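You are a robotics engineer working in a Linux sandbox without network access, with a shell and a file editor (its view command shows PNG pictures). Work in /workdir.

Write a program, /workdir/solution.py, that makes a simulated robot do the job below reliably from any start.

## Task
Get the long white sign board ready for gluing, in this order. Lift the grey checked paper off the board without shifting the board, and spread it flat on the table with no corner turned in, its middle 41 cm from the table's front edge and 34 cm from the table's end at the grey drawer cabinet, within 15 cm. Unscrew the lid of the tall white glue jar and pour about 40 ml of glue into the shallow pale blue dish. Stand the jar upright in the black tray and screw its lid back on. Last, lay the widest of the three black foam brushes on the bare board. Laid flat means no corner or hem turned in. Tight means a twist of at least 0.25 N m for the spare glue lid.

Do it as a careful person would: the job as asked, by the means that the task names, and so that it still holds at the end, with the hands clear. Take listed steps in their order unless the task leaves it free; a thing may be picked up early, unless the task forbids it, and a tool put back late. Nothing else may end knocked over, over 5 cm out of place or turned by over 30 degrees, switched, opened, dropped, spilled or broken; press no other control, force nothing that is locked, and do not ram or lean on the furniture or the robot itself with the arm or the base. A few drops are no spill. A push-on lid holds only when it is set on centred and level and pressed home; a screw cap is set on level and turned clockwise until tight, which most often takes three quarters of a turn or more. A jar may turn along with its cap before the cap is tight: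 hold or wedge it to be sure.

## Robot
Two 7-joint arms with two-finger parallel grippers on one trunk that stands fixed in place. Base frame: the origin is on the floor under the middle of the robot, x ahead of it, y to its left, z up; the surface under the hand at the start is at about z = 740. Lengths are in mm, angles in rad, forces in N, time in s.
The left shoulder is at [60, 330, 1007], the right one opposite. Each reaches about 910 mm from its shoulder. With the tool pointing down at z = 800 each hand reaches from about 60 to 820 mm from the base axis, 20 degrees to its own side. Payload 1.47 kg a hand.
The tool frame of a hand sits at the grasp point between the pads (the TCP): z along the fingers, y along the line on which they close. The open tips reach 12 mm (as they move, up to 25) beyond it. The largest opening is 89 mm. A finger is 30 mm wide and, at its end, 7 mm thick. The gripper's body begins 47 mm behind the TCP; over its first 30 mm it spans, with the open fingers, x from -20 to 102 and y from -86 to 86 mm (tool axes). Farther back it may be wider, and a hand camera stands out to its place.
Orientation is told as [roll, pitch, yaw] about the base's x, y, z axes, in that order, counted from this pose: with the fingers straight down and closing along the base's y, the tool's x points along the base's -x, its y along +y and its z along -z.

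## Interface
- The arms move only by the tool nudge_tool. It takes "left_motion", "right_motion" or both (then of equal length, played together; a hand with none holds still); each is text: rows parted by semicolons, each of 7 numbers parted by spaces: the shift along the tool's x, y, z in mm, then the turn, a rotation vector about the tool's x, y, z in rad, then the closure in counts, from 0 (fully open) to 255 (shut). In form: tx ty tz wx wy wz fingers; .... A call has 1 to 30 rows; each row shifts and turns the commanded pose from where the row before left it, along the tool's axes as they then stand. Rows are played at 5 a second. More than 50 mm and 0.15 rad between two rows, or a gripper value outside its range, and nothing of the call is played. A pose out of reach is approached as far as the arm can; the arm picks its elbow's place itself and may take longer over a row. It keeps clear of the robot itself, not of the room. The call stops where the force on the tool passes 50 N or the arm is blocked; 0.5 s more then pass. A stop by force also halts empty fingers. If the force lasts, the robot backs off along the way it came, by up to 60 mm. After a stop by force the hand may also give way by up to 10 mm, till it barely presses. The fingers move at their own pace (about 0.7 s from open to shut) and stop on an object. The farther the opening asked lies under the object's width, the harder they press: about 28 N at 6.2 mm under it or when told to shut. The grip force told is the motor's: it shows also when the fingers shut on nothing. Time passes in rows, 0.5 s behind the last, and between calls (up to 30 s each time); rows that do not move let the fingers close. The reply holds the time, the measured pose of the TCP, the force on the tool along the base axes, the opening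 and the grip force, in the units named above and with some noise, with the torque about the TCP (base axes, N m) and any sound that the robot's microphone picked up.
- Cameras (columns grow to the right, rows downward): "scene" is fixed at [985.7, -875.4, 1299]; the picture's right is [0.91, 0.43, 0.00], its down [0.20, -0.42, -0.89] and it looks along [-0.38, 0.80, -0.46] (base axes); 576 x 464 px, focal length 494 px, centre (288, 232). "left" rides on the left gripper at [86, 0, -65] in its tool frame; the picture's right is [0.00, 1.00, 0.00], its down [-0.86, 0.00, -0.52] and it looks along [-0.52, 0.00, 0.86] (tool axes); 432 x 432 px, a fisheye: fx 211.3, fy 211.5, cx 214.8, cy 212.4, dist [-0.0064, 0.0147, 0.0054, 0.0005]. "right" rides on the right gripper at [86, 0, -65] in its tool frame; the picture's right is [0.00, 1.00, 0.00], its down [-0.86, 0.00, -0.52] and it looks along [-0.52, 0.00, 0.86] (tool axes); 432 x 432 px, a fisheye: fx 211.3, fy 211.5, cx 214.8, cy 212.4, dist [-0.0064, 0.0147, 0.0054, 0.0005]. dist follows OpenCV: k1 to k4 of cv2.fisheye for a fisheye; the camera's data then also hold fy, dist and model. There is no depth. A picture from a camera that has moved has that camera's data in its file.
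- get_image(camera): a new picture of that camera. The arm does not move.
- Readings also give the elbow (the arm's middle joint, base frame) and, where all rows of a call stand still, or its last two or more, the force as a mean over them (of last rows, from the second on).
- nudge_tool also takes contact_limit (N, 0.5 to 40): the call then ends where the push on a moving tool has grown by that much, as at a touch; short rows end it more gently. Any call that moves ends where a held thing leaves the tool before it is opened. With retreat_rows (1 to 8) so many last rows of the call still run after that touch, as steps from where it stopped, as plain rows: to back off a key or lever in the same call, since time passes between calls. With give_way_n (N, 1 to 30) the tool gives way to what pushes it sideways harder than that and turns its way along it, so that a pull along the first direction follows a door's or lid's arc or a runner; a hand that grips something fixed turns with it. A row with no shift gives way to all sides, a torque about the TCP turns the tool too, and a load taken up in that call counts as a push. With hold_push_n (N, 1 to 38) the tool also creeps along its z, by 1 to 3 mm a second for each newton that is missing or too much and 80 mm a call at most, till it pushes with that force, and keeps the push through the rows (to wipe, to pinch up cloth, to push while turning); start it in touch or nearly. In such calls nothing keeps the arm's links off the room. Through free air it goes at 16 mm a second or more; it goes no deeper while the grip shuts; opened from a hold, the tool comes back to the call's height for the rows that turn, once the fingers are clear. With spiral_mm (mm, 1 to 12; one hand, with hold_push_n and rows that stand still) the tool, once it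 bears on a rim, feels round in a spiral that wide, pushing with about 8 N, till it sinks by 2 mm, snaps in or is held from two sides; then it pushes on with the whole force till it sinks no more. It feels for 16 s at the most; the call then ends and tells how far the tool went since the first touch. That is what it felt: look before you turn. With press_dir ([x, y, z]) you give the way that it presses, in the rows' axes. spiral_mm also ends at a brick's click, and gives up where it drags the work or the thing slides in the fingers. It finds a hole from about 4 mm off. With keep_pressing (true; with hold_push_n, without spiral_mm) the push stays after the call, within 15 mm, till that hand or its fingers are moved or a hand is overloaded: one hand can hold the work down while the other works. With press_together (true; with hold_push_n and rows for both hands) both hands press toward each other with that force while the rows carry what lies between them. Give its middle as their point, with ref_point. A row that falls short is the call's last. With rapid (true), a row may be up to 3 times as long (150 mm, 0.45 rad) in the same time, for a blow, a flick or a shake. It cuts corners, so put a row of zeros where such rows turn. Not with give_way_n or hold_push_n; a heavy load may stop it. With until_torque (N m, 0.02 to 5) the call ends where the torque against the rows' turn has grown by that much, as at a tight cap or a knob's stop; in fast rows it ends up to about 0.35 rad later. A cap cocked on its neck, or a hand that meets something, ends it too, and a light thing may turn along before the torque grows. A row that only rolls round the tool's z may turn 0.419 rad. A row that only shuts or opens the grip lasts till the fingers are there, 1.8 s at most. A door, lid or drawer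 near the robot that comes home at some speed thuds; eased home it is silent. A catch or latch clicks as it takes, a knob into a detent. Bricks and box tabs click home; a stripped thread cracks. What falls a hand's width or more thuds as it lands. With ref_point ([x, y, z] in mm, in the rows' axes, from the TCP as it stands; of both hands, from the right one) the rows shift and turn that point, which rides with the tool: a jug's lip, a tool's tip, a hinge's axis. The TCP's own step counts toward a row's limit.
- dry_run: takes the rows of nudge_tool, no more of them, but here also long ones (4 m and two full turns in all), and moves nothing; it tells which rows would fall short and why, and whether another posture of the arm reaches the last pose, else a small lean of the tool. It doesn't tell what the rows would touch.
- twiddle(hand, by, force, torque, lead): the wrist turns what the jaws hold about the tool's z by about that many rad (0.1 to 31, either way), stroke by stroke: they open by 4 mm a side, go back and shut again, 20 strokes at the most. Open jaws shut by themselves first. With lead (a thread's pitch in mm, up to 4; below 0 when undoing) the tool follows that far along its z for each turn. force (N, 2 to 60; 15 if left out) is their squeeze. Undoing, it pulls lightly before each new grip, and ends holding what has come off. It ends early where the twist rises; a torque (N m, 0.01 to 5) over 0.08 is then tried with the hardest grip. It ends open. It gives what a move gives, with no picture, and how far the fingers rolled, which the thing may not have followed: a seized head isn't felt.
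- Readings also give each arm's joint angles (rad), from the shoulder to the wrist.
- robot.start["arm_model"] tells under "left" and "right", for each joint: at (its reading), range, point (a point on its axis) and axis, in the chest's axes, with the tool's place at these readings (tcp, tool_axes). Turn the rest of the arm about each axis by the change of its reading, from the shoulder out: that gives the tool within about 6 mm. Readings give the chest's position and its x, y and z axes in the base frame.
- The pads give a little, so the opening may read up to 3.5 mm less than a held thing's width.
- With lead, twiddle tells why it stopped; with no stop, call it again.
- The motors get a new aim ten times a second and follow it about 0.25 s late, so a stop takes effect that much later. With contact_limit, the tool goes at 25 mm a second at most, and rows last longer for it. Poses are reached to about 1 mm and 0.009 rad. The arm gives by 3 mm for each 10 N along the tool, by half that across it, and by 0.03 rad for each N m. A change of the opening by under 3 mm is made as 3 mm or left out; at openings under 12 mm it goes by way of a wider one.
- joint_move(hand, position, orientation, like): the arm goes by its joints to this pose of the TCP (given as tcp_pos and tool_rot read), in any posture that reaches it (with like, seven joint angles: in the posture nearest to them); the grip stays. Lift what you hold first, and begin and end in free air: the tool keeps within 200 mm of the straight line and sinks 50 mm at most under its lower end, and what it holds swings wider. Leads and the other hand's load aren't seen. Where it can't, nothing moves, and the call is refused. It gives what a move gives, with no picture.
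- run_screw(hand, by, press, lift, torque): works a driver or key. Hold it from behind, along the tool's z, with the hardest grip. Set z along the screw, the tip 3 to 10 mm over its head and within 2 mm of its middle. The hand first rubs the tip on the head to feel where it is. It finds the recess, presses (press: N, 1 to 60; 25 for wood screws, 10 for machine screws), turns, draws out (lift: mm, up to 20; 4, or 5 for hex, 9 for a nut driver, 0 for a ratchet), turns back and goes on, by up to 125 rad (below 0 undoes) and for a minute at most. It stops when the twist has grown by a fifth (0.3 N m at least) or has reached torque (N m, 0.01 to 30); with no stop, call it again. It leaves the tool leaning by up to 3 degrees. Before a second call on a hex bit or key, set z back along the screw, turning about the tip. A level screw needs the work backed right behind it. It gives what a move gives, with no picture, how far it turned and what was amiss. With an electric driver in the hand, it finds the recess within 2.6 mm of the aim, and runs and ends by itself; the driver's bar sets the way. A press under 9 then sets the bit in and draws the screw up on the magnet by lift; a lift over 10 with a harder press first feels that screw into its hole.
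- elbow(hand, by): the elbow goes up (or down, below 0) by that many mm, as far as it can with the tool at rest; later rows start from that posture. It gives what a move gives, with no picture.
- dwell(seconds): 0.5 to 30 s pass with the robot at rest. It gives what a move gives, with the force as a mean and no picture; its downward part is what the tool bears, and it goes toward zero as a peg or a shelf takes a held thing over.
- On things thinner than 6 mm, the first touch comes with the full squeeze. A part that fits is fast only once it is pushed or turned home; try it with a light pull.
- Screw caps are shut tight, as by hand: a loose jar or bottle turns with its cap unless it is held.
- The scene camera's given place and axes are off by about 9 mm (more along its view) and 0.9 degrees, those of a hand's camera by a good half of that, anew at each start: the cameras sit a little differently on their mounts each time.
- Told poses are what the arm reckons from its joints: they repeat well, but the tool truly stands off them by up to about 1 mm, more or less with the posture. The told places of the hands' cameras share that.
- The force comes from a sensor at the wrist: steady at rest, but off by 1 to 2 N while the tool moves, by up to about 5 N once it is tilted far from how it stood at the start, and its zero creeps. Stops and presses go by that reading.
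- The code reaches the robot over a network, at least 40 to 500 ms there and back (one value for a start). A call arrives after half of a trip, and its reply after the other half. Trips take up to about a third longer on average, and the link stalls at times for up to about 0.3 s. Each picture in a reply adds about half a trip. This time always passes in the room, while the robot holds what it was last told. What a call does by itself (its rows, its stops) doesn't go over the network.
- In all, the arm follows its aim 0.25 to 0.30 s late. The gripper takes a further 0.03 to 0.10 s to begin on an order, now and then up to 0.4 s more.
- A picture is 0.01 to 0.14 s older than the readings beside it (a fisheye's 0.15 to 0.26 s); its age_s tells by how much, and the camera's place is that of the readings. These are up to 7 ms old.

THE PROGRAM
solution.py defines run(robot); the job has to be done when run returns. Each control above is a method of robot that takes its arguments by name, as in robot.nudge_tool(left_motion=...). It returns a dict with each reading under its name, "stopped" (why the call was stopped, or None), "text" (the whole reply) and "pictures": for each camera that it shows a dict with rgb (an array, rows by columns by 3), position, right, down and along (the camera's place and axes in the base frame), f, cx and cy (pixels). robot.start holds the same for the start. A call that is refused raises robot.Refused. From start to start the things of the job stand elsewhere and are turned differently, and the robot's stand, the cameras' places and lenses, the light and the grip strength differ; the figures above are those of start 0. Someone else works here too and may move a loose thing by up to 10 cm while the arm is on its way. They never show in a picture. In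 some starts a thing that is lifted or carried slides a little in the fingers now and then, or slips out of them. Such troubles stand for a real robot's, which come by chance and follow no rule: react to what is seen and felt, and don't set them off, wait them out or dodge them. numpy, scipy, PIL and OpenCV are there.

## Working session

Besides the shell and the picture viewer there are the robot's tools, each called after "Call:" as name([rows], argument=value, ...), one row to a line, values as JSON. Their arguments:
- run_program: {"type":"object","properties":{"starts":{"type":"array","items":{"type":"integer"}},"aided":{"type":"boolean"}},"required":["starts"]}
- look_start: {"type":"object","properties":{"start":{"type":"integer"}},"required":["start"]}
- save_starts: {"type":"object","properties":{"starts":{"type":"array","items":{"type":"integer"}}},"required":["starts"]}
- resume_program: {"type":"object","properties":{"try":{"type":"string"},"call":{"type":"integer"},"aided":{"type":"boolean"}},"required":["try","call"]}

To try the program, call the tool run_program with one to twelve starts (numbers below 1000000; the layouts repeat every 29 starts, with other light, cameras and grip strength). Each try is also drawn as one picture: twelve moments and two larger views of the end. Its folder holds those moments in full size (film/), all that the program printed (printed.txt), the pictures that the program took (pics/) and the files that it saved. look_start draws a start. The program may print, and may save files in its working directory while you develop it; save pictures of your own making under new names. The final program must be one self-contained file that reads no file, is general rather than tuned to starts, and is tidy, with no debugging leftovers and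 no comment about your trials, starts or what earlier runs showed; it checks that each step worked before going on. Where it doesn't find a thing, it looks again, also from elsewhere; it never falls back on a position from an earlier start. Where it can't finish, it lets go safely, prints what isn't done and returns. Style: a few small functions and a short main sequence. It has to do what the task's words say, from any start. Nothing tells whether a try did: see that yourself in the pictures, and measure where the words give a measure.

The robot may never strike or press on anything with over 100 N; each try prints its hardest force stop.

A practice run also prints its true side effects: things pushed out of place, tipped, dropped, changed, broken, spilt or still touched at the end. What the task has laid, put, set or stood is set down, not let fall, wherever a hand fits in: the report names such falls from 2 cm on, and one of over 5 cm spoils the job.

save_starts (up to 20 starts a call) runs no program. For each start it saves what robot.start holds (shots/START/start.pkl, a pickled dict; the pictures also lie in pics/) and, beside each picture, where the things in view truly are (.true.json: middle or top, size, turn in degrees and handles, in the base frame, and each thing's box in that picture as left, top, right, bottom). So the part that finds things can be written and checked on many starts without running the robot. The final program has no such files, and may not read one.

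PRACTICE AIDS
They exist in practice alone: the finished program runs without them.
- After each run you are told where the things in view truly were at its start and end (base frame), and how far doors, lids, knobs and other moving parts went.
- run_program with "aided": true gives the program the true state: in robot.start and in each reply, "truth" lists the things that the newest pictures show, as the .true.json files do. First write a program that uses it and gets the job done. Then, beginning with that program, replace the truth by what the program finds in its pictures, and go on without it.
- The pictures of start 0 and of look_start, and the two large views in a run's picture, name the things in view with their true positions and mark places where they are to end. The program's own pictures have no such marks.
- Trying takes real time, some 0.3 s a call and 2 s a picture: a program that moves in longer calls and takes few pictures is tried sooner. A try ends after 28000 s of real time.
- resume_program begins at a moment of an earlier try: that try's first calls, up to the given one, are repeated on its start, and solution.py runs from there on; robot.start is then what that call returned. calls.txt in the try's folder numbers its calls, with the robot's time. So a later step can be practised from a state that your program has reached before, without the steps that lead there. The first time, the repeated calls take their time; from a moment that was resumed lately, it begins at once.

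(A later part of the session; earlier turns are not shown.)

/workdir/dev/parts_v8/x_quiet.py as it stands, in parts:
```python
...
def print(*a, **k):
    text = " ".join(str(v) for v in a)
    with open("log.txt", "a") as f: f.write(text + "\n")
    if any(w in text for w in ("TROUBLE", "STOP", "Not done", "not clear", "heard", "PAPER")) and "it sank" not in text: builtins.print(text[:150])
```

```bash
cd /workdir; sed -n 255,740p solution.py
```

```text
        return azimuth_of(self.rot[:, 2])

    def balls(self, count=None):
        """The hand, or its first count balls, and its load, as (centre, radius) in the base frame."""
        own = [*hand_balls(self.width)[:count], *LOAD_BALLS.get(self.holds, [])]
        return [(self.p + self.rot @ ball[:3], ball[3] + 4) for ball in own]

    def play(self, rows, burst=30, **options):
        """Plays rows (shift, turn, opening), burst of them a call, and gives the reason if they were stopped."""
        for first in range(0, len(rows), burst):
            text = "; ".join("%.3f %.3f %.3f %.5f %.5f %.5f " % (*shift, *swing) + "%.0f" % np.interp(
                opening, [0, 9.9, 18.9, 36.8, 54.1, 72, 88.8], [255, 230, 200, 150, 100, 50, 0])
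                for shift, swing, opening in rows[first:first + burst])
            self.opening = rows[first:first + burst][-1][2]
            stopped = self.read(self.robot.nudge_tool(**{self.side + "_motion": text}, **options))
            if stopped:
                return stopped
        return ""

    def rows_to(self, poses, step, swing):
        p, rot, rows = self.p, self.rot, []
        for goal, goal_rot in poses:
            spin = Rotation.from_matrix(rot.T @ goal_rot).as_rotvec()
            count = int(max(np.linalg.norm(goal - p) / step, np.linalg.norm(spin) / swing)) + 1
            rows += [((rot @ turn(spin * k / count)).T @ (goal - p) / count, spin / count, self.opening) for k in range(count)]
            p, rot = goal, goal_rot
        return rows

    def move(self, *poses, step=30.0, swing=0.12, within=2.5, burst=30):
        """Goes straight from pose to pose and makes sure of the last one."""
        for _ in range(3):
            stopped = self.play(self.rows_to(poses, step, swing), burst)
            if stopped:
                raise Trouble(stopped)
            poses = poses[-1:]
            miss = np.linalg.norm(poses[0][0] - self.p)
            if miss < within and Rotation.from_matrix(self.rot.T @ poses[0][1]).magnitude() < 0.02:
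                return
        if miss > within + 5:
            raise Trouble("the %s hand fell short" % self.side)

    def touch(self, pose, force=3.0):
        """Goes slowly toward pose and tells whether something stopped it."""
        return bool(self.play(self.rows_to([pose], 5.0, 0.05), contact_limit=force))

    def rise(self):
        """Goes up into the free air over the table."""
        if self.p[2] < TRAVEL - 25:
            self.move(raised(self.pose, max(self.p[2], TABLE + 135)), self.arm.overhead(self.pose), step=25, within=20)

    def swing_to(self, p, rot, posture):
        orientation = Rotation.from_matrix(rot @ STRAIGHT_DOWN).as_euler("xyz")
        stopped = self.read(self.robot.joint_move(hand=self.side, position=p.tolist(), orientation=orientation.tolist(),
                                                  like=posture.tolist()))
        if stopped:
            raise Trouble(stopped)

    def travel(self, pose, posture):
        """Goes through the free air to pose, by way of a place farther out if need be; empty fingers are open on the way."""
        self.rise()
        if not self.holds and self.opening < OPEN:
            self.fingers(OPEN, OPEN)
        over = self.arm.overhead(pose)
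        try:
            self.swing_to(*over, posture)
        except self.robot.Refused:
            self.arm.refused.append(posture)
            self.swing_to(over[0] + 90 * heading(0), over[1], posture)
            self.move(over)
        if np.linalg.norm(pose[0] - self.p) > 2.5:
            self.move(pose)

    def fingers(self, *openings, **options):
        """Takes the fingers through these openings, one a row, with the tool at rest."""
        return self.play([(STILL, STILL, opening) for opening in openings], **options)

    def grip(self, width, name):
        """Shuts the fingers gently on a thing of that width."""
        self.fingers(width + 8, width + 4, width, width - 4, SHUT, SHUT)
        self.expect(width, name)

    def expect(self, width, name):
        if abs(self.width - width) > 4:
            raise Trouble("the %s is not between the fingers" % name)

    def carry(self, name):
        """From now on every reading is checked for the thing in the fingers."""
        self.holds, self.held_width = name, self.width

    def release(self, *openings):
        self.holds = None
        self.fingers(*openings)

    def feel(self):
        self.fingers(*[self.opening] * 3)
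        return self.force


# ---------------------------------------------------------------- pictures

GRIPPER_ROW = 362


def project(picture, points):
    """The pixels (column, row) at which a hand camera's picture shows points."""
    rays = points - picture["position"]
    x, y, z = (rays @ np.array(picture[axis]) for axis in ("right", "down", "along"))
    off = np.hypot(x, y).clip(1e-9)
    angle = np.arctan2(off, z)
    scale = angle * (1 + sum(k * angle ** (2 * n + 2) for n, k in enumerate(picture["dist"]))) / off
    return picture["cx"] + picture["f"] * scale * x, picture["cy"] + picture["fy"] * scale * y


def balance(rgb):
    """A picture's colours with the cast taken out and the table's white as 1."""
    part = rgb[30:240, 50:-50].reshape(-1, 3).astype(np.float32)
    grey = part.mean(1)
    sound = part[(grey > 0.6 * np.percentile(grey, 92)) & (part.max(1) < 250)]
    cast = np.median(sound / sound.mean(1, keepdims=True), axis=0) if len(sound) > 200 else np.ones(3)
    brightest = 254 / cast.max()
    return np.float32(np.minimum(rgb / cast, brightest) / min(np.percentile(grey, 88), brightest))


def colours(picture, points):
    """The colours at a sheet of points; NaN where the picture does not show them."""
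    u, v = project(picture, points)
    seen = cv2.remap(picture["rgb"], np.float32(u), np.float32(v), cv2.INTER_LINEAR)
    hidden = (v < 1) | (v > GRIPPER_ROW) | (np.abs(u - picture["cx"]) > 210) | (np.hypot(u - picture["cx"], v - picture["cy"]) > 232)
    rays = points - picture["position"]
    distances = np.linalg.norm(rays, axis=-1)
    for centre, radius in picture["in_front"]:
        offset = centre - picture["position"]
        along = rays @ offset / distances
        hidden |= (along > 0) & (along < distances) & (offset @ offset - along ** 2 < radius ** 2)
    seen[hidden] = np.nan
    return seen


def brightness(rgb):
    return rgb.mean(-1)


def warmth(rgb):
    return (rgb[..., 0] - rgb[..., 2]) / (rgb[..., 0] + rgb[..., 2] + 0.2)


def teal(rgb):
    return (rgb[..., 1] + rgb[..., 2] - 2 * rgb[..., 0]) / (rgb[..., 1] + rgb[..., 2] + 2 * rgb[..., 0] + 0.4)


def ramp(values, none, full):
    return np.clip((values - none) / (full - none), 0, 1)


class Plan:
    """The pictures put together as a map of the level z, each place taken from the steepest view of it."""

    def __init__(self, pictures, near, z, cell):
        low, high = ([130, -800], [1250, 1050]) if near is None else (near[0][:2] - near[1], near[0][:2] + near[1])
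        self.low, self.cell = np.array(low, float), cell
        self.x, self.y = np.meshgrid(np.arange(low[0], high[0], cell), np.arange(low[1], high[1], cell), indexing="ij")
        points = np.stack([self.x, self.y, np.full_like(self.x, z)], -1)
        self.rgb, nearest = np.ones(points.shape, np.float32), np.full(self.x.shape, np.inf)
        for picture in pictures:
            seen = colours(picture, points)
            distance = np.linalg.norm(points - picture["position"], axis=-1)
            better = np.isfinite(seen[..., 0]) & (distance < nearest) & (distance < 2.4 * (picture["position"][2] - z))
            self.rgb[better], nearest[better] = seen[better], distance[better]
        self.known = np.isfinite(nearest)
        self.light = self.rgb.mean(2)

    def blur(self, image, mm):
        return cv2.GaussianBlur(image.astype(np.float32), (0, 0), mm / self.cell)

    def best(self, pattern, azimuths, least):
        """Where a pattern fits best, if its score reaches least.

        The pattern lists (weight, map, points): each adds the map's mean over the points, given along and across.
        """
        known = self.known.astype(np.float32)
        size = int(max(np.linalg.norm(points, axis=1).max() for _, _, points in pattern) / self.cell) + 1
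        found = []
        for azimuth in azimuths:
            score = 0
            for weight, image, points in pattern:
                kernel = np.zeros((2 * size + 1,) * 2, np.float32)
                np.add.at(kernel, tuple(np.round(points @ turn(-azimuth * UP)[:2, :2] / self.cell + size).astype(int).T), 1 / len(points))
                total, share = (cv2.filter2D(np.float32(a), -1, kernel, borderType=cv2.BORDER_CONSTANT) for a in (image * known, known))
                score = score + weight * total / share.clip(0.6 if weight > 0 else 0.2)
            cell = np.unravel_index(score.argmax(), score.shape)
            found.append((score[cell], self.x[cell], self.y[cell], 100 * azimuth))

        def misfit(guess):
            total = 0
            for weight, image, points in pattern:
                cells = ((points @ turn(-guess[2] / 100 * UP)[:2, :2] + guess[:2] - self.low) / self.cell).T
                values, share = (ndimage.map_coordinates(a, cells, order=1).mean() for a in (image * known, known))
                total -= weight * values / max(share, 0.6 if weight > 0 else 0.2)
            return total

        guess = np.array(max(found)[1:])
        fit = minimize(misfit, guess, method="Nelder-Mead", options={"initial_simplex": guess + 4 * np.eye(4, 3), "xatol": 0.2})
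        return Spot(at_height(fit.x, TABLE), fit.x[2] / 100) if -fit.fun >= least else None


def patch(along, across, step=2.0):
    """The points of a rectangle, from its bounds along and across."""
    axes = [np.linspace(low, high, int((high - low) / step) + 1) for low, high in (along, across)]
    return np.stack(np.meshgrid(*axes), -1).reshape(-1, 2)


def frame(size, inner, outer, step=2.0):
    """The points that lie between inner and outer outside the edge of a rectangle."""
    half = np.array(size) / 2
    points = patch((-half[0] - outer, half[0] + outer), (-half[1] - outer, half[1] + outer), step)
    return points[(np.abs(points) - half).max(1) >= inner]


def ring(inner, outer, step=2.0):
    points = patch((-outer, outer), (-outer, outer), step)
    radii = np.linalg.norm(points, axis=1)
    return points[(radii >= inner) & (radii <= outer)]


def fit_circle(picture, centre, radius, reach, measure, backdrop=False):
    """Fits a level circle of about that radius to an edge near it, across which measure(colour) falls outward.

    On the far side, against a backdrop, it may also rise. Gives the centre, the radius and the share that shows.
    """
    normals = np.array([heading(azimuth) for azimuth in np.linspace(0, 2 * np.pi, 90, endpoint=False)])
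    circle, far = np.array([centre[0], centre[1], radius]), backdrop & (normals @ (centre - picture["position"]) > radius / 2)
    for span in (reach, reach / 2, 2.0):
        offsets = circle[2] + np.arange(-span - 1.5, span + 1.51, 0.25)
        middle = at_height(circle, centre[2])
        profiles = ndimage.gaussian_filter1d(measure(colours(picture, middle + normals[:, None] * offsets[:, None])), 1.0, 0, mode="wrap")
        falls = np.nan_to_num(-ndimage.gaussian_filter1d(profiles, 3.0, 1, order=1, mode="nearest"))[:, 6:-6]
        falls[far] = np.abs(falls[far])
        edges = (middle + normals * offsets[6:-6][falls.argmax(1), None])[:, :2]
        weights = np.sqrt(falls.max(1).clip(0, 0.004) / 0.004)

        def misses(guess):
            return np.linalg.norm(edges - guess[:2], axis=1) - guess[2]

        circle = least_squares(lambda guess: np.append(weights * misses(guess), guess[2] - radius), circle, loss="cauchy", f_scale=span / 5).x
    return at_height(circle, centre[2]), circle[2], np.mean((np.abs(misses(circle)) < 1.0) & (weights > 0.6))


# ---------------------------------------------------------------- finding things

def around(spot, radius):
    return spot and (spot.point, radius)


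def find_paper(pictures, near=None):
    plan = Plan(pictures, around(near, 300), BOARD_TOP, 3.0)
    mean = plan.blur(plan.light, 9)
    grain = np.sqrt(plan.blur((plan.light - plan.blur(plan.light, 5)) ** 2, 9)) / mean.clip(0.1)
    checked = ramp(grain, 0.025, 0.055) * ramp(mean, 0.22, 0.35) * ramp(plan.blur(np.abs(warmth(plan.rgb)), 9), 0.2, 0.12)
    dim = ramp(mean / cv2.dilate(mean, np.ones((75, 75))), 0.93, 0.75) * checked
    inside = patch((-PAPER_SIZE[0] / 2, PAPER_SIZE[0] / 2), (-PAPER_SIZE[1] / 2, PAPER_SIZE[1] / 2), 4)
    return plan.best([(1, dim, inside), (-0.5, dim, frame(PAPER_SIZE, 2, 24, 4))], np.arange(0, np.pi, 0.13), 0.5)


def find_tray(pictures, near=None):
    plan = Plan(pictures, around(near, 230), TRAY_TOP - 4, 2.5)
    dark = ramp(plan.light, 0.55, 0.3)
    inside = patch((-TRAY_SIZE[0] / 2, TRAY_SIZE[0] / 2), (-TRAY_SIZE[1] / 2, TRAY_SIZE[1] / 2), 3)
    black = dark * ramp(np.abs(warmth(plan.rgb)), 0.15, 0.08)
    return plan.best([(1, black, inside), (-0.6, dark, frame(TRAY_SIZE, 2, 16, 3))], np.arange(0, np.pi, 0.13), 0.6)


def find_dish(pictures, near=None):
    """The dish's blue rim. Less of it will do where it was last seen, since glue and jar may hide much of it."""
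    plan = Plan(pictures, around(near, 200), DISH_TOP, 2.5)
    rgb = plan.blur(plan.rgb, 2)
    blue = ramp(teal(rgb), 0.015, 0.045) * ramp(np.abs(rgb[..., 2] - rgb[..., 1]) / (plan.light + 0.1), 0.08, 0.04)
    pattern = [(1, blue, ring(DISH_RADIUS - 12, DISH_RADIUS)), (-1, blue, ring(DISH_RADIUS + 2, DISH_RADIUS + 16))]
    faint = near and plan.best(pattern, [0.0], 0.16)
    return faint if faint and apart(faint.point, near.point) < 15 else plan.best(pattern, [0.0], 0.4)


def find_brush(pictures, near=None):
    """The brush with a head of the widest kind: its neck, and the azimuth from handle to head."""
    plan = Plan(pictures, around(near, 230), TABLE + 10, 2.5 if near else 4.0)
    dark = ramp(plan.light, 0.6, 0.4) * ramp(warmth(plan.rgb), 0.12, 0.07)
    wood = ramp(warmth(plan.rgb), 0.04, 0.12) * ramp(plan.light, 0.3, 0.45)
    flanks = [patch(*bounds, 2.5) for way in (-1, 1) for bounds in (((-90, -8), sorted((11 * way, 19 * way))), ((6, 56), sorted((27 * way, 36 * way))))]
    rims = np.vstack([patch((4, 60), sorted((17 * way, 23 * way)), 2.5) for way in (-1, 1)])
    pattern = [(0.5, wood, patch((-96, 0), (-3, 3))), (-0.5, wood, np.vstack(flanks[::2])), (0.25, dark, patch((0, 62), (-14, 14), 2.5)),
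               (0.25, dark, rims), (-0.1, dark, np.vstack(flanks[1::2] + [patch((-14, -3), (-24, 24))]))]
    return plan.best(pattern, np.arange(0, 2 * np.pi, 0.1), 0.6)


def ring_mean(plan, image, inner, outer, order=0):
    """For each place of the plan, a map's mean over a ring round it.

    With an order, the map holds slopes raised to that power, and the mean is that of their outward part.
    """
    axis = np.arange(-16, 17) * plan.cell
    offsets = axis[:, None] + 1j * axis
    where = (np.abs(offsets) >= inner) & (np.abs(offsets) < outer)
    kernel = where / where.sum() * np.exp(1j * order * np.angle(offsets))
    return sum(cv2.filter2D(np.float32(part(image)), -1, np.float32(part(kernel))) for part in (np.real, np.imag)[:1 + bool(order)])


def slopes(plan):
    """Which way and how fast the plan gets lighter, as complex numbers."""
    along, across = np.gradient(plan.blur(plan.light, 1.2), plan.cell)
    return (along + 1j * across) * ndimage.binary_erosion(plan.known, iterations=3)


def lid_likeness(plan):
    """An even white disc, which may be lighter or darker than what is behind it."""
    slope = slopes(plan)
    edge = ring_mean(plan, slope ** 2 / (np.abs(slope) ** 2 + 0.004 ** 2), LID_RADIUS - 1.8, LID_RADIUS + 1.8, 2)
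    flaws = ramp(np.abs(slope), 0.004, 0.02) + ramp(plan.blur(plan.light, 1.2), 0.8, 0.6) + ramp(np.abs(plan.blur(teal(plan.rgb), 3)), 0.015, 0.04)
    in_dish = ring_mean(plan, ramp(teal(plan.rgb), 0.02, 0.045), LID_RADIUS + 3, LID_RADIUS + 9)
    return edge - ring_mean(plan, flaws, 0, LID_RADIUS - 6) - 0.5 * in_dish


def mouth_likeness(plan):
    """A bright rim round an even, dim inside."""
    slope = slopes(plan)
    edge = ring_mean(plan, slope / (np.abs(slope) + 0.012), MOUTH_RADIUS - 2.8, MOUTH_RADIUS + 0.2, 1)
    return edge - ring_mean(plan, ramp(plan.light, 0.2, 0.14) + ramp(np.abs(slope), 0.03, 0.07), 0, MOUTH_RADIUS - 5)


def find_round(pictures, near, height, likeness, least, radius, **edge):
    """A round face within reach, at that height over what it stands on; in a single picture its edge is fitted finely.

    It takes less to find it where it was last seen.
    """
    foot, slack = near.point[2] if near else TABLE, 1 if len(pictures) == 1 else 9
    plans = [Plan([picture], around(near, 170), foot + height, 2.2) for picture in pictures]
    views = [np.where(ring_mean(plan, plan.known, 0, radius + 4) > 0.97, likeness(plan), -9) for plan in plans]
    views = ndimage.maximum_filter(np.array(views), (1, slack, slack))
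    score = ndimage.uniform_filter(views.sum(0, where=views > -9) / np.sqrt((views > -9).sum(0).clip(1)), slack) * (plans[0].x < REACH)
    if near:
        score += 0.2 * (np.hypot(plans[0].x - near.point[0], plans[0].y - near.point[1]) < 35)
    cell = np.unravel_index(score.argmax(), score.shape)
    if score[cell] < least:
        return None
    centre = np.array([plans[0].x[cell], plans[0].y[cell], foot + height])
    if len(pictures) == 1:
        centre = fit_circle(pictures[0], centre, radius, 4.0, **edge)[0]
    return Spot(at_height(centre, foot))


def find_lid(pictures, near=None, height=LID_HEIGHT):
    return find_round(pictures, near, height, lid_likeness, 0.5, LID_RADIUS, measure=brightness, backdrop=True)


def find_shut_jar(pictures, near=None):
    return find_lid(pictures, near, LID_ON_JAR)


def find_open_jar(pictures, near=None):
    return find_round(pictures, near, JAR_HEIGHT, mouth_likeness, 0.62, MOUTH_RADIUS, measure=lambda rgb: -brightness(rgb))


def find_board(pictures, near=None):
    """The bare board, by its faintly rosy white and the thin shadow round it."""
    plan = Plan(pictures, around(near, 450), BOARD_TOP - 2, 3.0)
    rgb = plan.blur(plan.rgb, 4)
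    rosy = ramp(rgb @ [1, -2, 1] / (rgb.sum(-1) + 0.1), 0.003, 0.008) * ramp(plan.light, 0.6, 0.75) * ramp(np.abs(warmth(rgb)), 0.05, 0.03)
    groove = cv2.morphologyEx(plan.blur(plan.light, 1.5), cv2.MORPH_BLACKHAT, np.ones((7, 7)))
    line = plan.blur(cv2.dilate(np.float32(ramp(groove, 0.015, 0.06)), np.ones((3, 3))), 2)
    pattern = [(0.5, line, frame(BOARD_SIZE, -2, 2, 3)), (-0.5, np.maximum(line, ramp(plan.light, 0.7, 0.5)), frame(BOARD_SIZE, -75, -12, 7)),
               (0.7, rosy, frame(BOARD_SIZE, -40, -3, 6)), (-0.7, rosy, frame(BOARD_SIZE, 3, 30, 6))]
    return plan.best(pattern, np.arange(0, np.pi, 0.04), 0.38)


def find_corner(pictures, near=None):
    """The table's front corner at its left end, where the drawer cabinet stands."""
    plan = Plan(pictures, None, TABLE, 6.0)
    white = ramp(plan.light, 0.5, 0.7)
    strips = [np.vstack([patch(band, (-400, -40), 6), patch((40, 280), [-bound for bound in band[::-1]], 6)]) for band in ((3, 40), (-40, -3))]
    return plan.best([(1, white, strips[0]), (-1, white, strips[1])], [0.0], 0.6)


def glue_in_dish(picture, dish):
    """How many ml the puddle in the dish holds, by its width; this reads finely only till the floor is covered."""
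    rim, radius, share = fit_circle(picture, at_height(dish, DISH_TOP), DISH_RADIUS, 8.0, teal)
    if share < 0.3:
        raise Trouble("the dish is not where it was")
    level = DISH_TOP - 24
    plan = Plan([picture], (rim, 60), level, 0.5)
    part = (DISH_TOP - level) / (picture["position"][2] - level)
    through = [(1 - part) * along + part * picture["position"][k] - rim[k] for k, along in enumerate((plan.x, plan.y))]
    inside = np.maximum(np.hypot(*through), np.hypot(plan.x - rim[0], plan.y - rim[1])) < radius - 3
    cream = (plan.blur(warmth(plan.rgb), 0.7) > 0.015) & inside & (plan.light > 0.45)
    labels, count = ndimage.label(ndimage.binary_opening(cream, iterations=2))
    if not count:
        return 0.0
    puddle = np.argwhere(labels == 1 + np.bincount(labels.ravel())[1:].argmax()).astype(np.int32)
    width = np.sqrt(cv2.contourArea(cv2.convexHull(puddle)) / np.pi) * plan.cell * DISH_RADIUS / radius
    return float(np.interp(width, [0, 12, 24, 33, 39.3, 41.2, 43.8], [0, 2.3, 9, 17, 25, 33, 57]))


FINDERS = dict(corner=find_corner, paper=find_paper, board=find_board, tray=find_tray, dish=find_dish,
               jar=find_shut_jar, lid=find_lid, brush=find_brush)


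# ---------------------------------------------------------------- the bench

def view_pose(point, distance, azimuth, lean):
    """The pose from which the hand's camera has point at that distance, well clear of the fingers."""
    rot = pointing(azimuth, lean)
    return point - rot @ (CAMERA_MOUNT + distance * np.array([-0.3, 0.0, 0.95])), rot


class Bench:
    """The two hands and what is known of the table."""

    def __init__(self, robot):
        self.robot = robot
        self.hands = [Hand(robot, "left"), Hand(robot, "right")]
        self.holder = self.turner = None
        self.spots, self.overview = {}, []
        self.jar_open = self.poured = self.brush_laid = False
        self.tilted = self.screwed = 0.0
        self.setbacks, self.dice = 0, np.random.default_rng(0)

    def other(self, hand):
        return self.hands[hand is self.hands[0]]

    def free_hands(self):
        return [hand for hand in self.hands if hand.holds != "jar"]

    def find(self, name, pictures, near=None):
        return (find_open_jar if name == "jar" and self.jar_open else FINDERS[name])(pictures, near)

    def things(self, jar=True):
        """What stands in the arms' way, as cylinders."""
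        own = [("dish", DISH_RADIUS, DISH_TOP)] + jar * [("jar", JAR_RADIUS, TRAY_FLOOR + LID_ON_JAR)]
        return [[*self.spots[name].point[:2], radius, top] for name, radius, top in own if name in self.spots]

    def go(self, options, things=(), width=OPEN, alone=True):
        """Takes the hand of the best option to the first pose of its path. After setbacks, other good ones get their turn."""
        options = [(hand, cost + 0.2 * self.setbacks * self.dice.random(), path) for hand, cost, path in options]
        return self.take_way(rank(options, things, width), alone)

    def take_way(self, ways, alone=True):
        """Starts on the first of the ranked ways that its arm finds, with the other hand parked unless it has the jar."""
        for hand, path, posture in ways[:5]:
            if alone and self.other(hand) in self.free_hands():
                self.park(self.other(hand))
            try:
                hand.travel(path[0], posture)
                return hand, path
            except self.robot.Refused:
                continue
        raise Trouble("no arm has a clear way there")

    def park(self, hand):
        end = self.spots["corner"].point[1] - 90 if hand.holds else np.inf
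        spot = np.array([400.0 if hand.holds else 300.0, min(hand.sign * 600, end), TRAVEL + 80])
        if np.linalg.norm(hand.p - spot) > 10:
            self.go([(hand, abs(way - 0.6), [(spot, pointing(hand.sign * way))]) for way in (0.6, 0.0, 1.2, -0.6)], alone=False)

    def look(self, hand):
        picture = dict(self.robot.get_image(camera=hand.side)["pictures"][hand.side])
        picture["rgb"] = balance(picture["rgb"])
        picture["position"] = np.array(picture["position"]) - hand.rot @ hand.camera_error
        picture["in_front"] = hand.balls(6) + self.other(hand).balls()
        return picture

    def survey(self, *names):
        """Looks for things over the whole table, and from other places again for those that do not show."""
        left, right = self.hands
        views = ((right, 430, -330, 0.1), (left, 430, 650, 0.1), (right, 740, -230, 0.55),
                 (right, 430, -480, 0.1), (left, 740, 250, 0.55), (left, 430, 130, 0.1))
        for shift in (0, 90, -90):
            self.overview = []
            for hand, x, y, lean in views:
                if hand in self.free_hands():
                    rot = pointing(shift / 300, lean)
                    self.go([(hand, 0, [(np.array([x, y + shift, TABLE + 420]) - rot @ CAMERA_MOUNT, rot)])], alone=False)
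                    self.overview.append(self.look(hand))
            found = {name: self.find(name, self.overview) for name in names}
            self.spots.update({name: spot for name, spot in found.items() if spot})
            names = [name for name in names if not found[name]]
            if not names:
                return
        raise Trouble("the %s is not to be seen" % names[0])
```

```bash
cd /workdir; ls runs/072_start223/ runs/072_start223/pics | grep -v json | head -100; sed -n 120,200p runs/072_start223/calls.txt | cut -c1-200
```

```text
runs/072_start223/:
calls.txt
film
film.png
pics
printed.txt
solution.py

runs/072_start223/pics:
000_left.png
000_right.png
000_scene.png
002_right.png
005_left.png
007_right.png
009_right.png
012_left.png
014_left.png
019_right.png
023_right.png
039_right.png
043_right.png
061_left.png
066_right.png
069_right.png
071_right.png
073_right.png
086_right.png
130_right.png
132_right.png
135_right.png
137_right.png
140_right.png
142_right.png
144_right.png
147_right.png
150_left.png
154_right.png
156_right.png
158_right.png
161_right.png
163_right.png
166_right.png
169_left.png
172_right.png
175_right.png
177_right.png
180_right.png
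183_left.png
187_right.png
189_right.png
191_right.png
205_right.png
209_right.png
212_right.png
215_right.png
218_right.png
221_right.png
224_right.png
227_right.png
231_right.png
234_right.png
237_right.png
240_right.png
254_right.png
264_right.png
267_right.png
317_right.png
320_right.png
324_right.png
337_right.png
341_right.png
345_right.png
360_right.png
363_right.png
120 247.0 s get_image
121 249.6 s joint_move
122 253.2 s joint_move
123 253.3 s get_image
124 258.0 s joint_move
125 260.6 s joint_move
126 260.7 s get_image
127 262.1 s nudge_tool
128 262.2 s get_image
129 264.9 s nudge_tool
130 265.0 s get_image
131 267.9 s joint_move
132 270.4 s joint_move
133 270.5 s get_image
134 273.0 s joint_move
135 273.1 s get_image
136 274.4 s nudge_tool
137 274.5 s get_image
138 277.2 s joint_move
139 280.7 s joint_move
140 280.8 s get_image
141 285.5 s joint_move
142 287.8 s joint_move
143 287.9 s get_image
144 289.2 s nudge_tool
145 289.3 s get_image
146 292.0 s nudge_tool
147 292.1 s get_image
148 294.8 s joint_move
149 297.3 s joint_move
150 297.4 s get_image
151 300.1 s joint_move
152 303.5 s joint_move
153 303.6 s get_image
154 308.3 s joint_move
155 310.7 s joint_move
156 310.8 s get_image
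157 312.3 s nudge_tool
158 312.4 s get_image
159 315.1 s nudge_tool
160 315.1 s get_image
161 318.0 s joint_move
162 321.2 s joint_move
163 322.8 s nudge_tool
164 326.8 s nudge_tool
165 327.6 s nudge_tool
166 330.0 s nudge_tool
167 331.3 s nudge_tool
168 332.5 s nudge_tool
169 333.8 s nudge_tool
170 334.7 s nudge_tool
171 338.0 s joint_move
172 339.4 s nudge_tool
173 339.5 s get_image
174 343.0 s nudge_tool
175 344.4 s dwell
176 344.5 s get_image
177 345.4 s nudge_tool
178 346.8 s dwell
179 346.9 s get_image
180 347.8 s nudge_tool
181 349.2 s dwell
182 349.3 s get_image
183 350.2 s nudge_tool
184 351.6 s dwell
185 351.7 s get_image
186 353.4 s nudge_tool
187 354.8 s dwell
188 354.8 s get_image
189 355.8 s nudge_tool
190 357.1 s dwell
191 357.2 s get_image
192 358.1 s nudge_tool
193 361.2 s dwell
194 361.3 s get_image
195 362.2 s nudge_tool
196 363.6 s dwell
197 363.7 s get_image
198 364.6 s nudge_tool
199 367.7 s dwell
200 367.8 s get_image
```

```bash
cd /workdir/dev; cat mont.py; cat t31.py; grep -n "def loadcam" -A22 geo.py; python3 - <<'E'
from PIL import Image, ImageDraw
import glob
fs=[f for f in sorted(glob.glob('/workdir/runs/072_start223/pics/*.png')) if 130<=int(f.split('/')[-1][:3])<=191]
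W=320
im=Image.new('RGB',(W*6,W*4))
for i,f in enumerate(fs):
    p=Image.open(f).convert('RGB').resize((W,W)); ImageDraw.Draw(p).text((4,4),f.split('/')[-1],fill=(255,0,0))
    im.paste(p,(W*(i%6),W*(i//6)))
im.save('/workdir/dev/m223.png')
print(len(fs))
E
```

```text
import sys,cv2,numpy as np
def mont(files,out,cols,scale=1.0,labels=None):
    ims=[]
    for i,f in enumerate(files):
        im=cv2.imread(f) if isinstance(f,str) else f.copy()
        if scale!=1: im=cv2.resize(im,None,fx=scale,fy=scale,interpolation=cv2.INTER_CUBIC if scale>1 else cv2.INTER_AREA)
        if labels is not None: cv2.putText(im,str(labels[i]),(4,18),cv2.FONT_HERSHEY_SIMPLEX,0.6,(0,0,255),2)
        ims.append(im)
    h=max(i.shape[0] for i in ims); w=max(i.shape[1] for i in ims)
    rows=(len(ims)+cols-1)//cols
    M=np.zeros((rows*h,cols*w,3),np.uint8)
    for k,im in enumerate(ims):
        M[k//cols*h:k//cols*h+im.shape[0],k%cols*w:k%cols*w+im.shape[1]]=im
    cv2.imwrite(out,M)
if __name__=='__main__':
    out,cols,scale=sys.argv[1],int(sys.argv[2]),float(sys.argv[3])
    fs=sys.argv[4:]
    mont(fs,out,cols,scale,[f.replace('/pics','').replace('.png','')[-22:] for f in fs])
import sys,glob,re,json,numpy as np
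sys.path.insert(0,'/workdir/dev')
from geo import loadcam
from mont import mont
exec(open('/workdir/dev/parts/a_core.py').read()+open('/workdir/dev/parts/b_vision.py').read())
fs=sorted(f for f in glob.glob('/workdir/runs/072_start225/pics/*.png') if 'scene' not in f)[8:]
for f in fs:
    c=loadcam(f); c['rgb']=balance(c['rgb']); c['in_front']=[]
    s=find_paper([c],Spot(np.array([750.,-185,740]))); print(f[-13:],c['position'],s and (s.point.round(),round(np.degrees(s.azimuth))),round(SCORES[-1],2))
mont(fs[:6],'/workdir/v/a.png',3,1.1,[f[-13:] for f in fs[:6]])
19:def loadcam(path):
20-    c=json.load(open(path.replace('.png','.json')))
21-    c={k:(np.array(v) if isinstance(v,list) else v) for k,v in c.items()}
22-    c['rgb']=cv2.imread(path)[...,::-1].copy(); return c
23-def start(s): return pickle.load(open(f'/workdir/shots/{s}/start.pkl','rb'))
24-def truth(s):
25-    T={}
26-    for c in ['scene','left','right']:
27-        for t in json.load(open(f'/workdir/shots/{s}/pics/000_{c}.true.json'))['things']:
28-            T[t['name']+('_top' if 'top' in t else '')]=t
29-    return T
24
```

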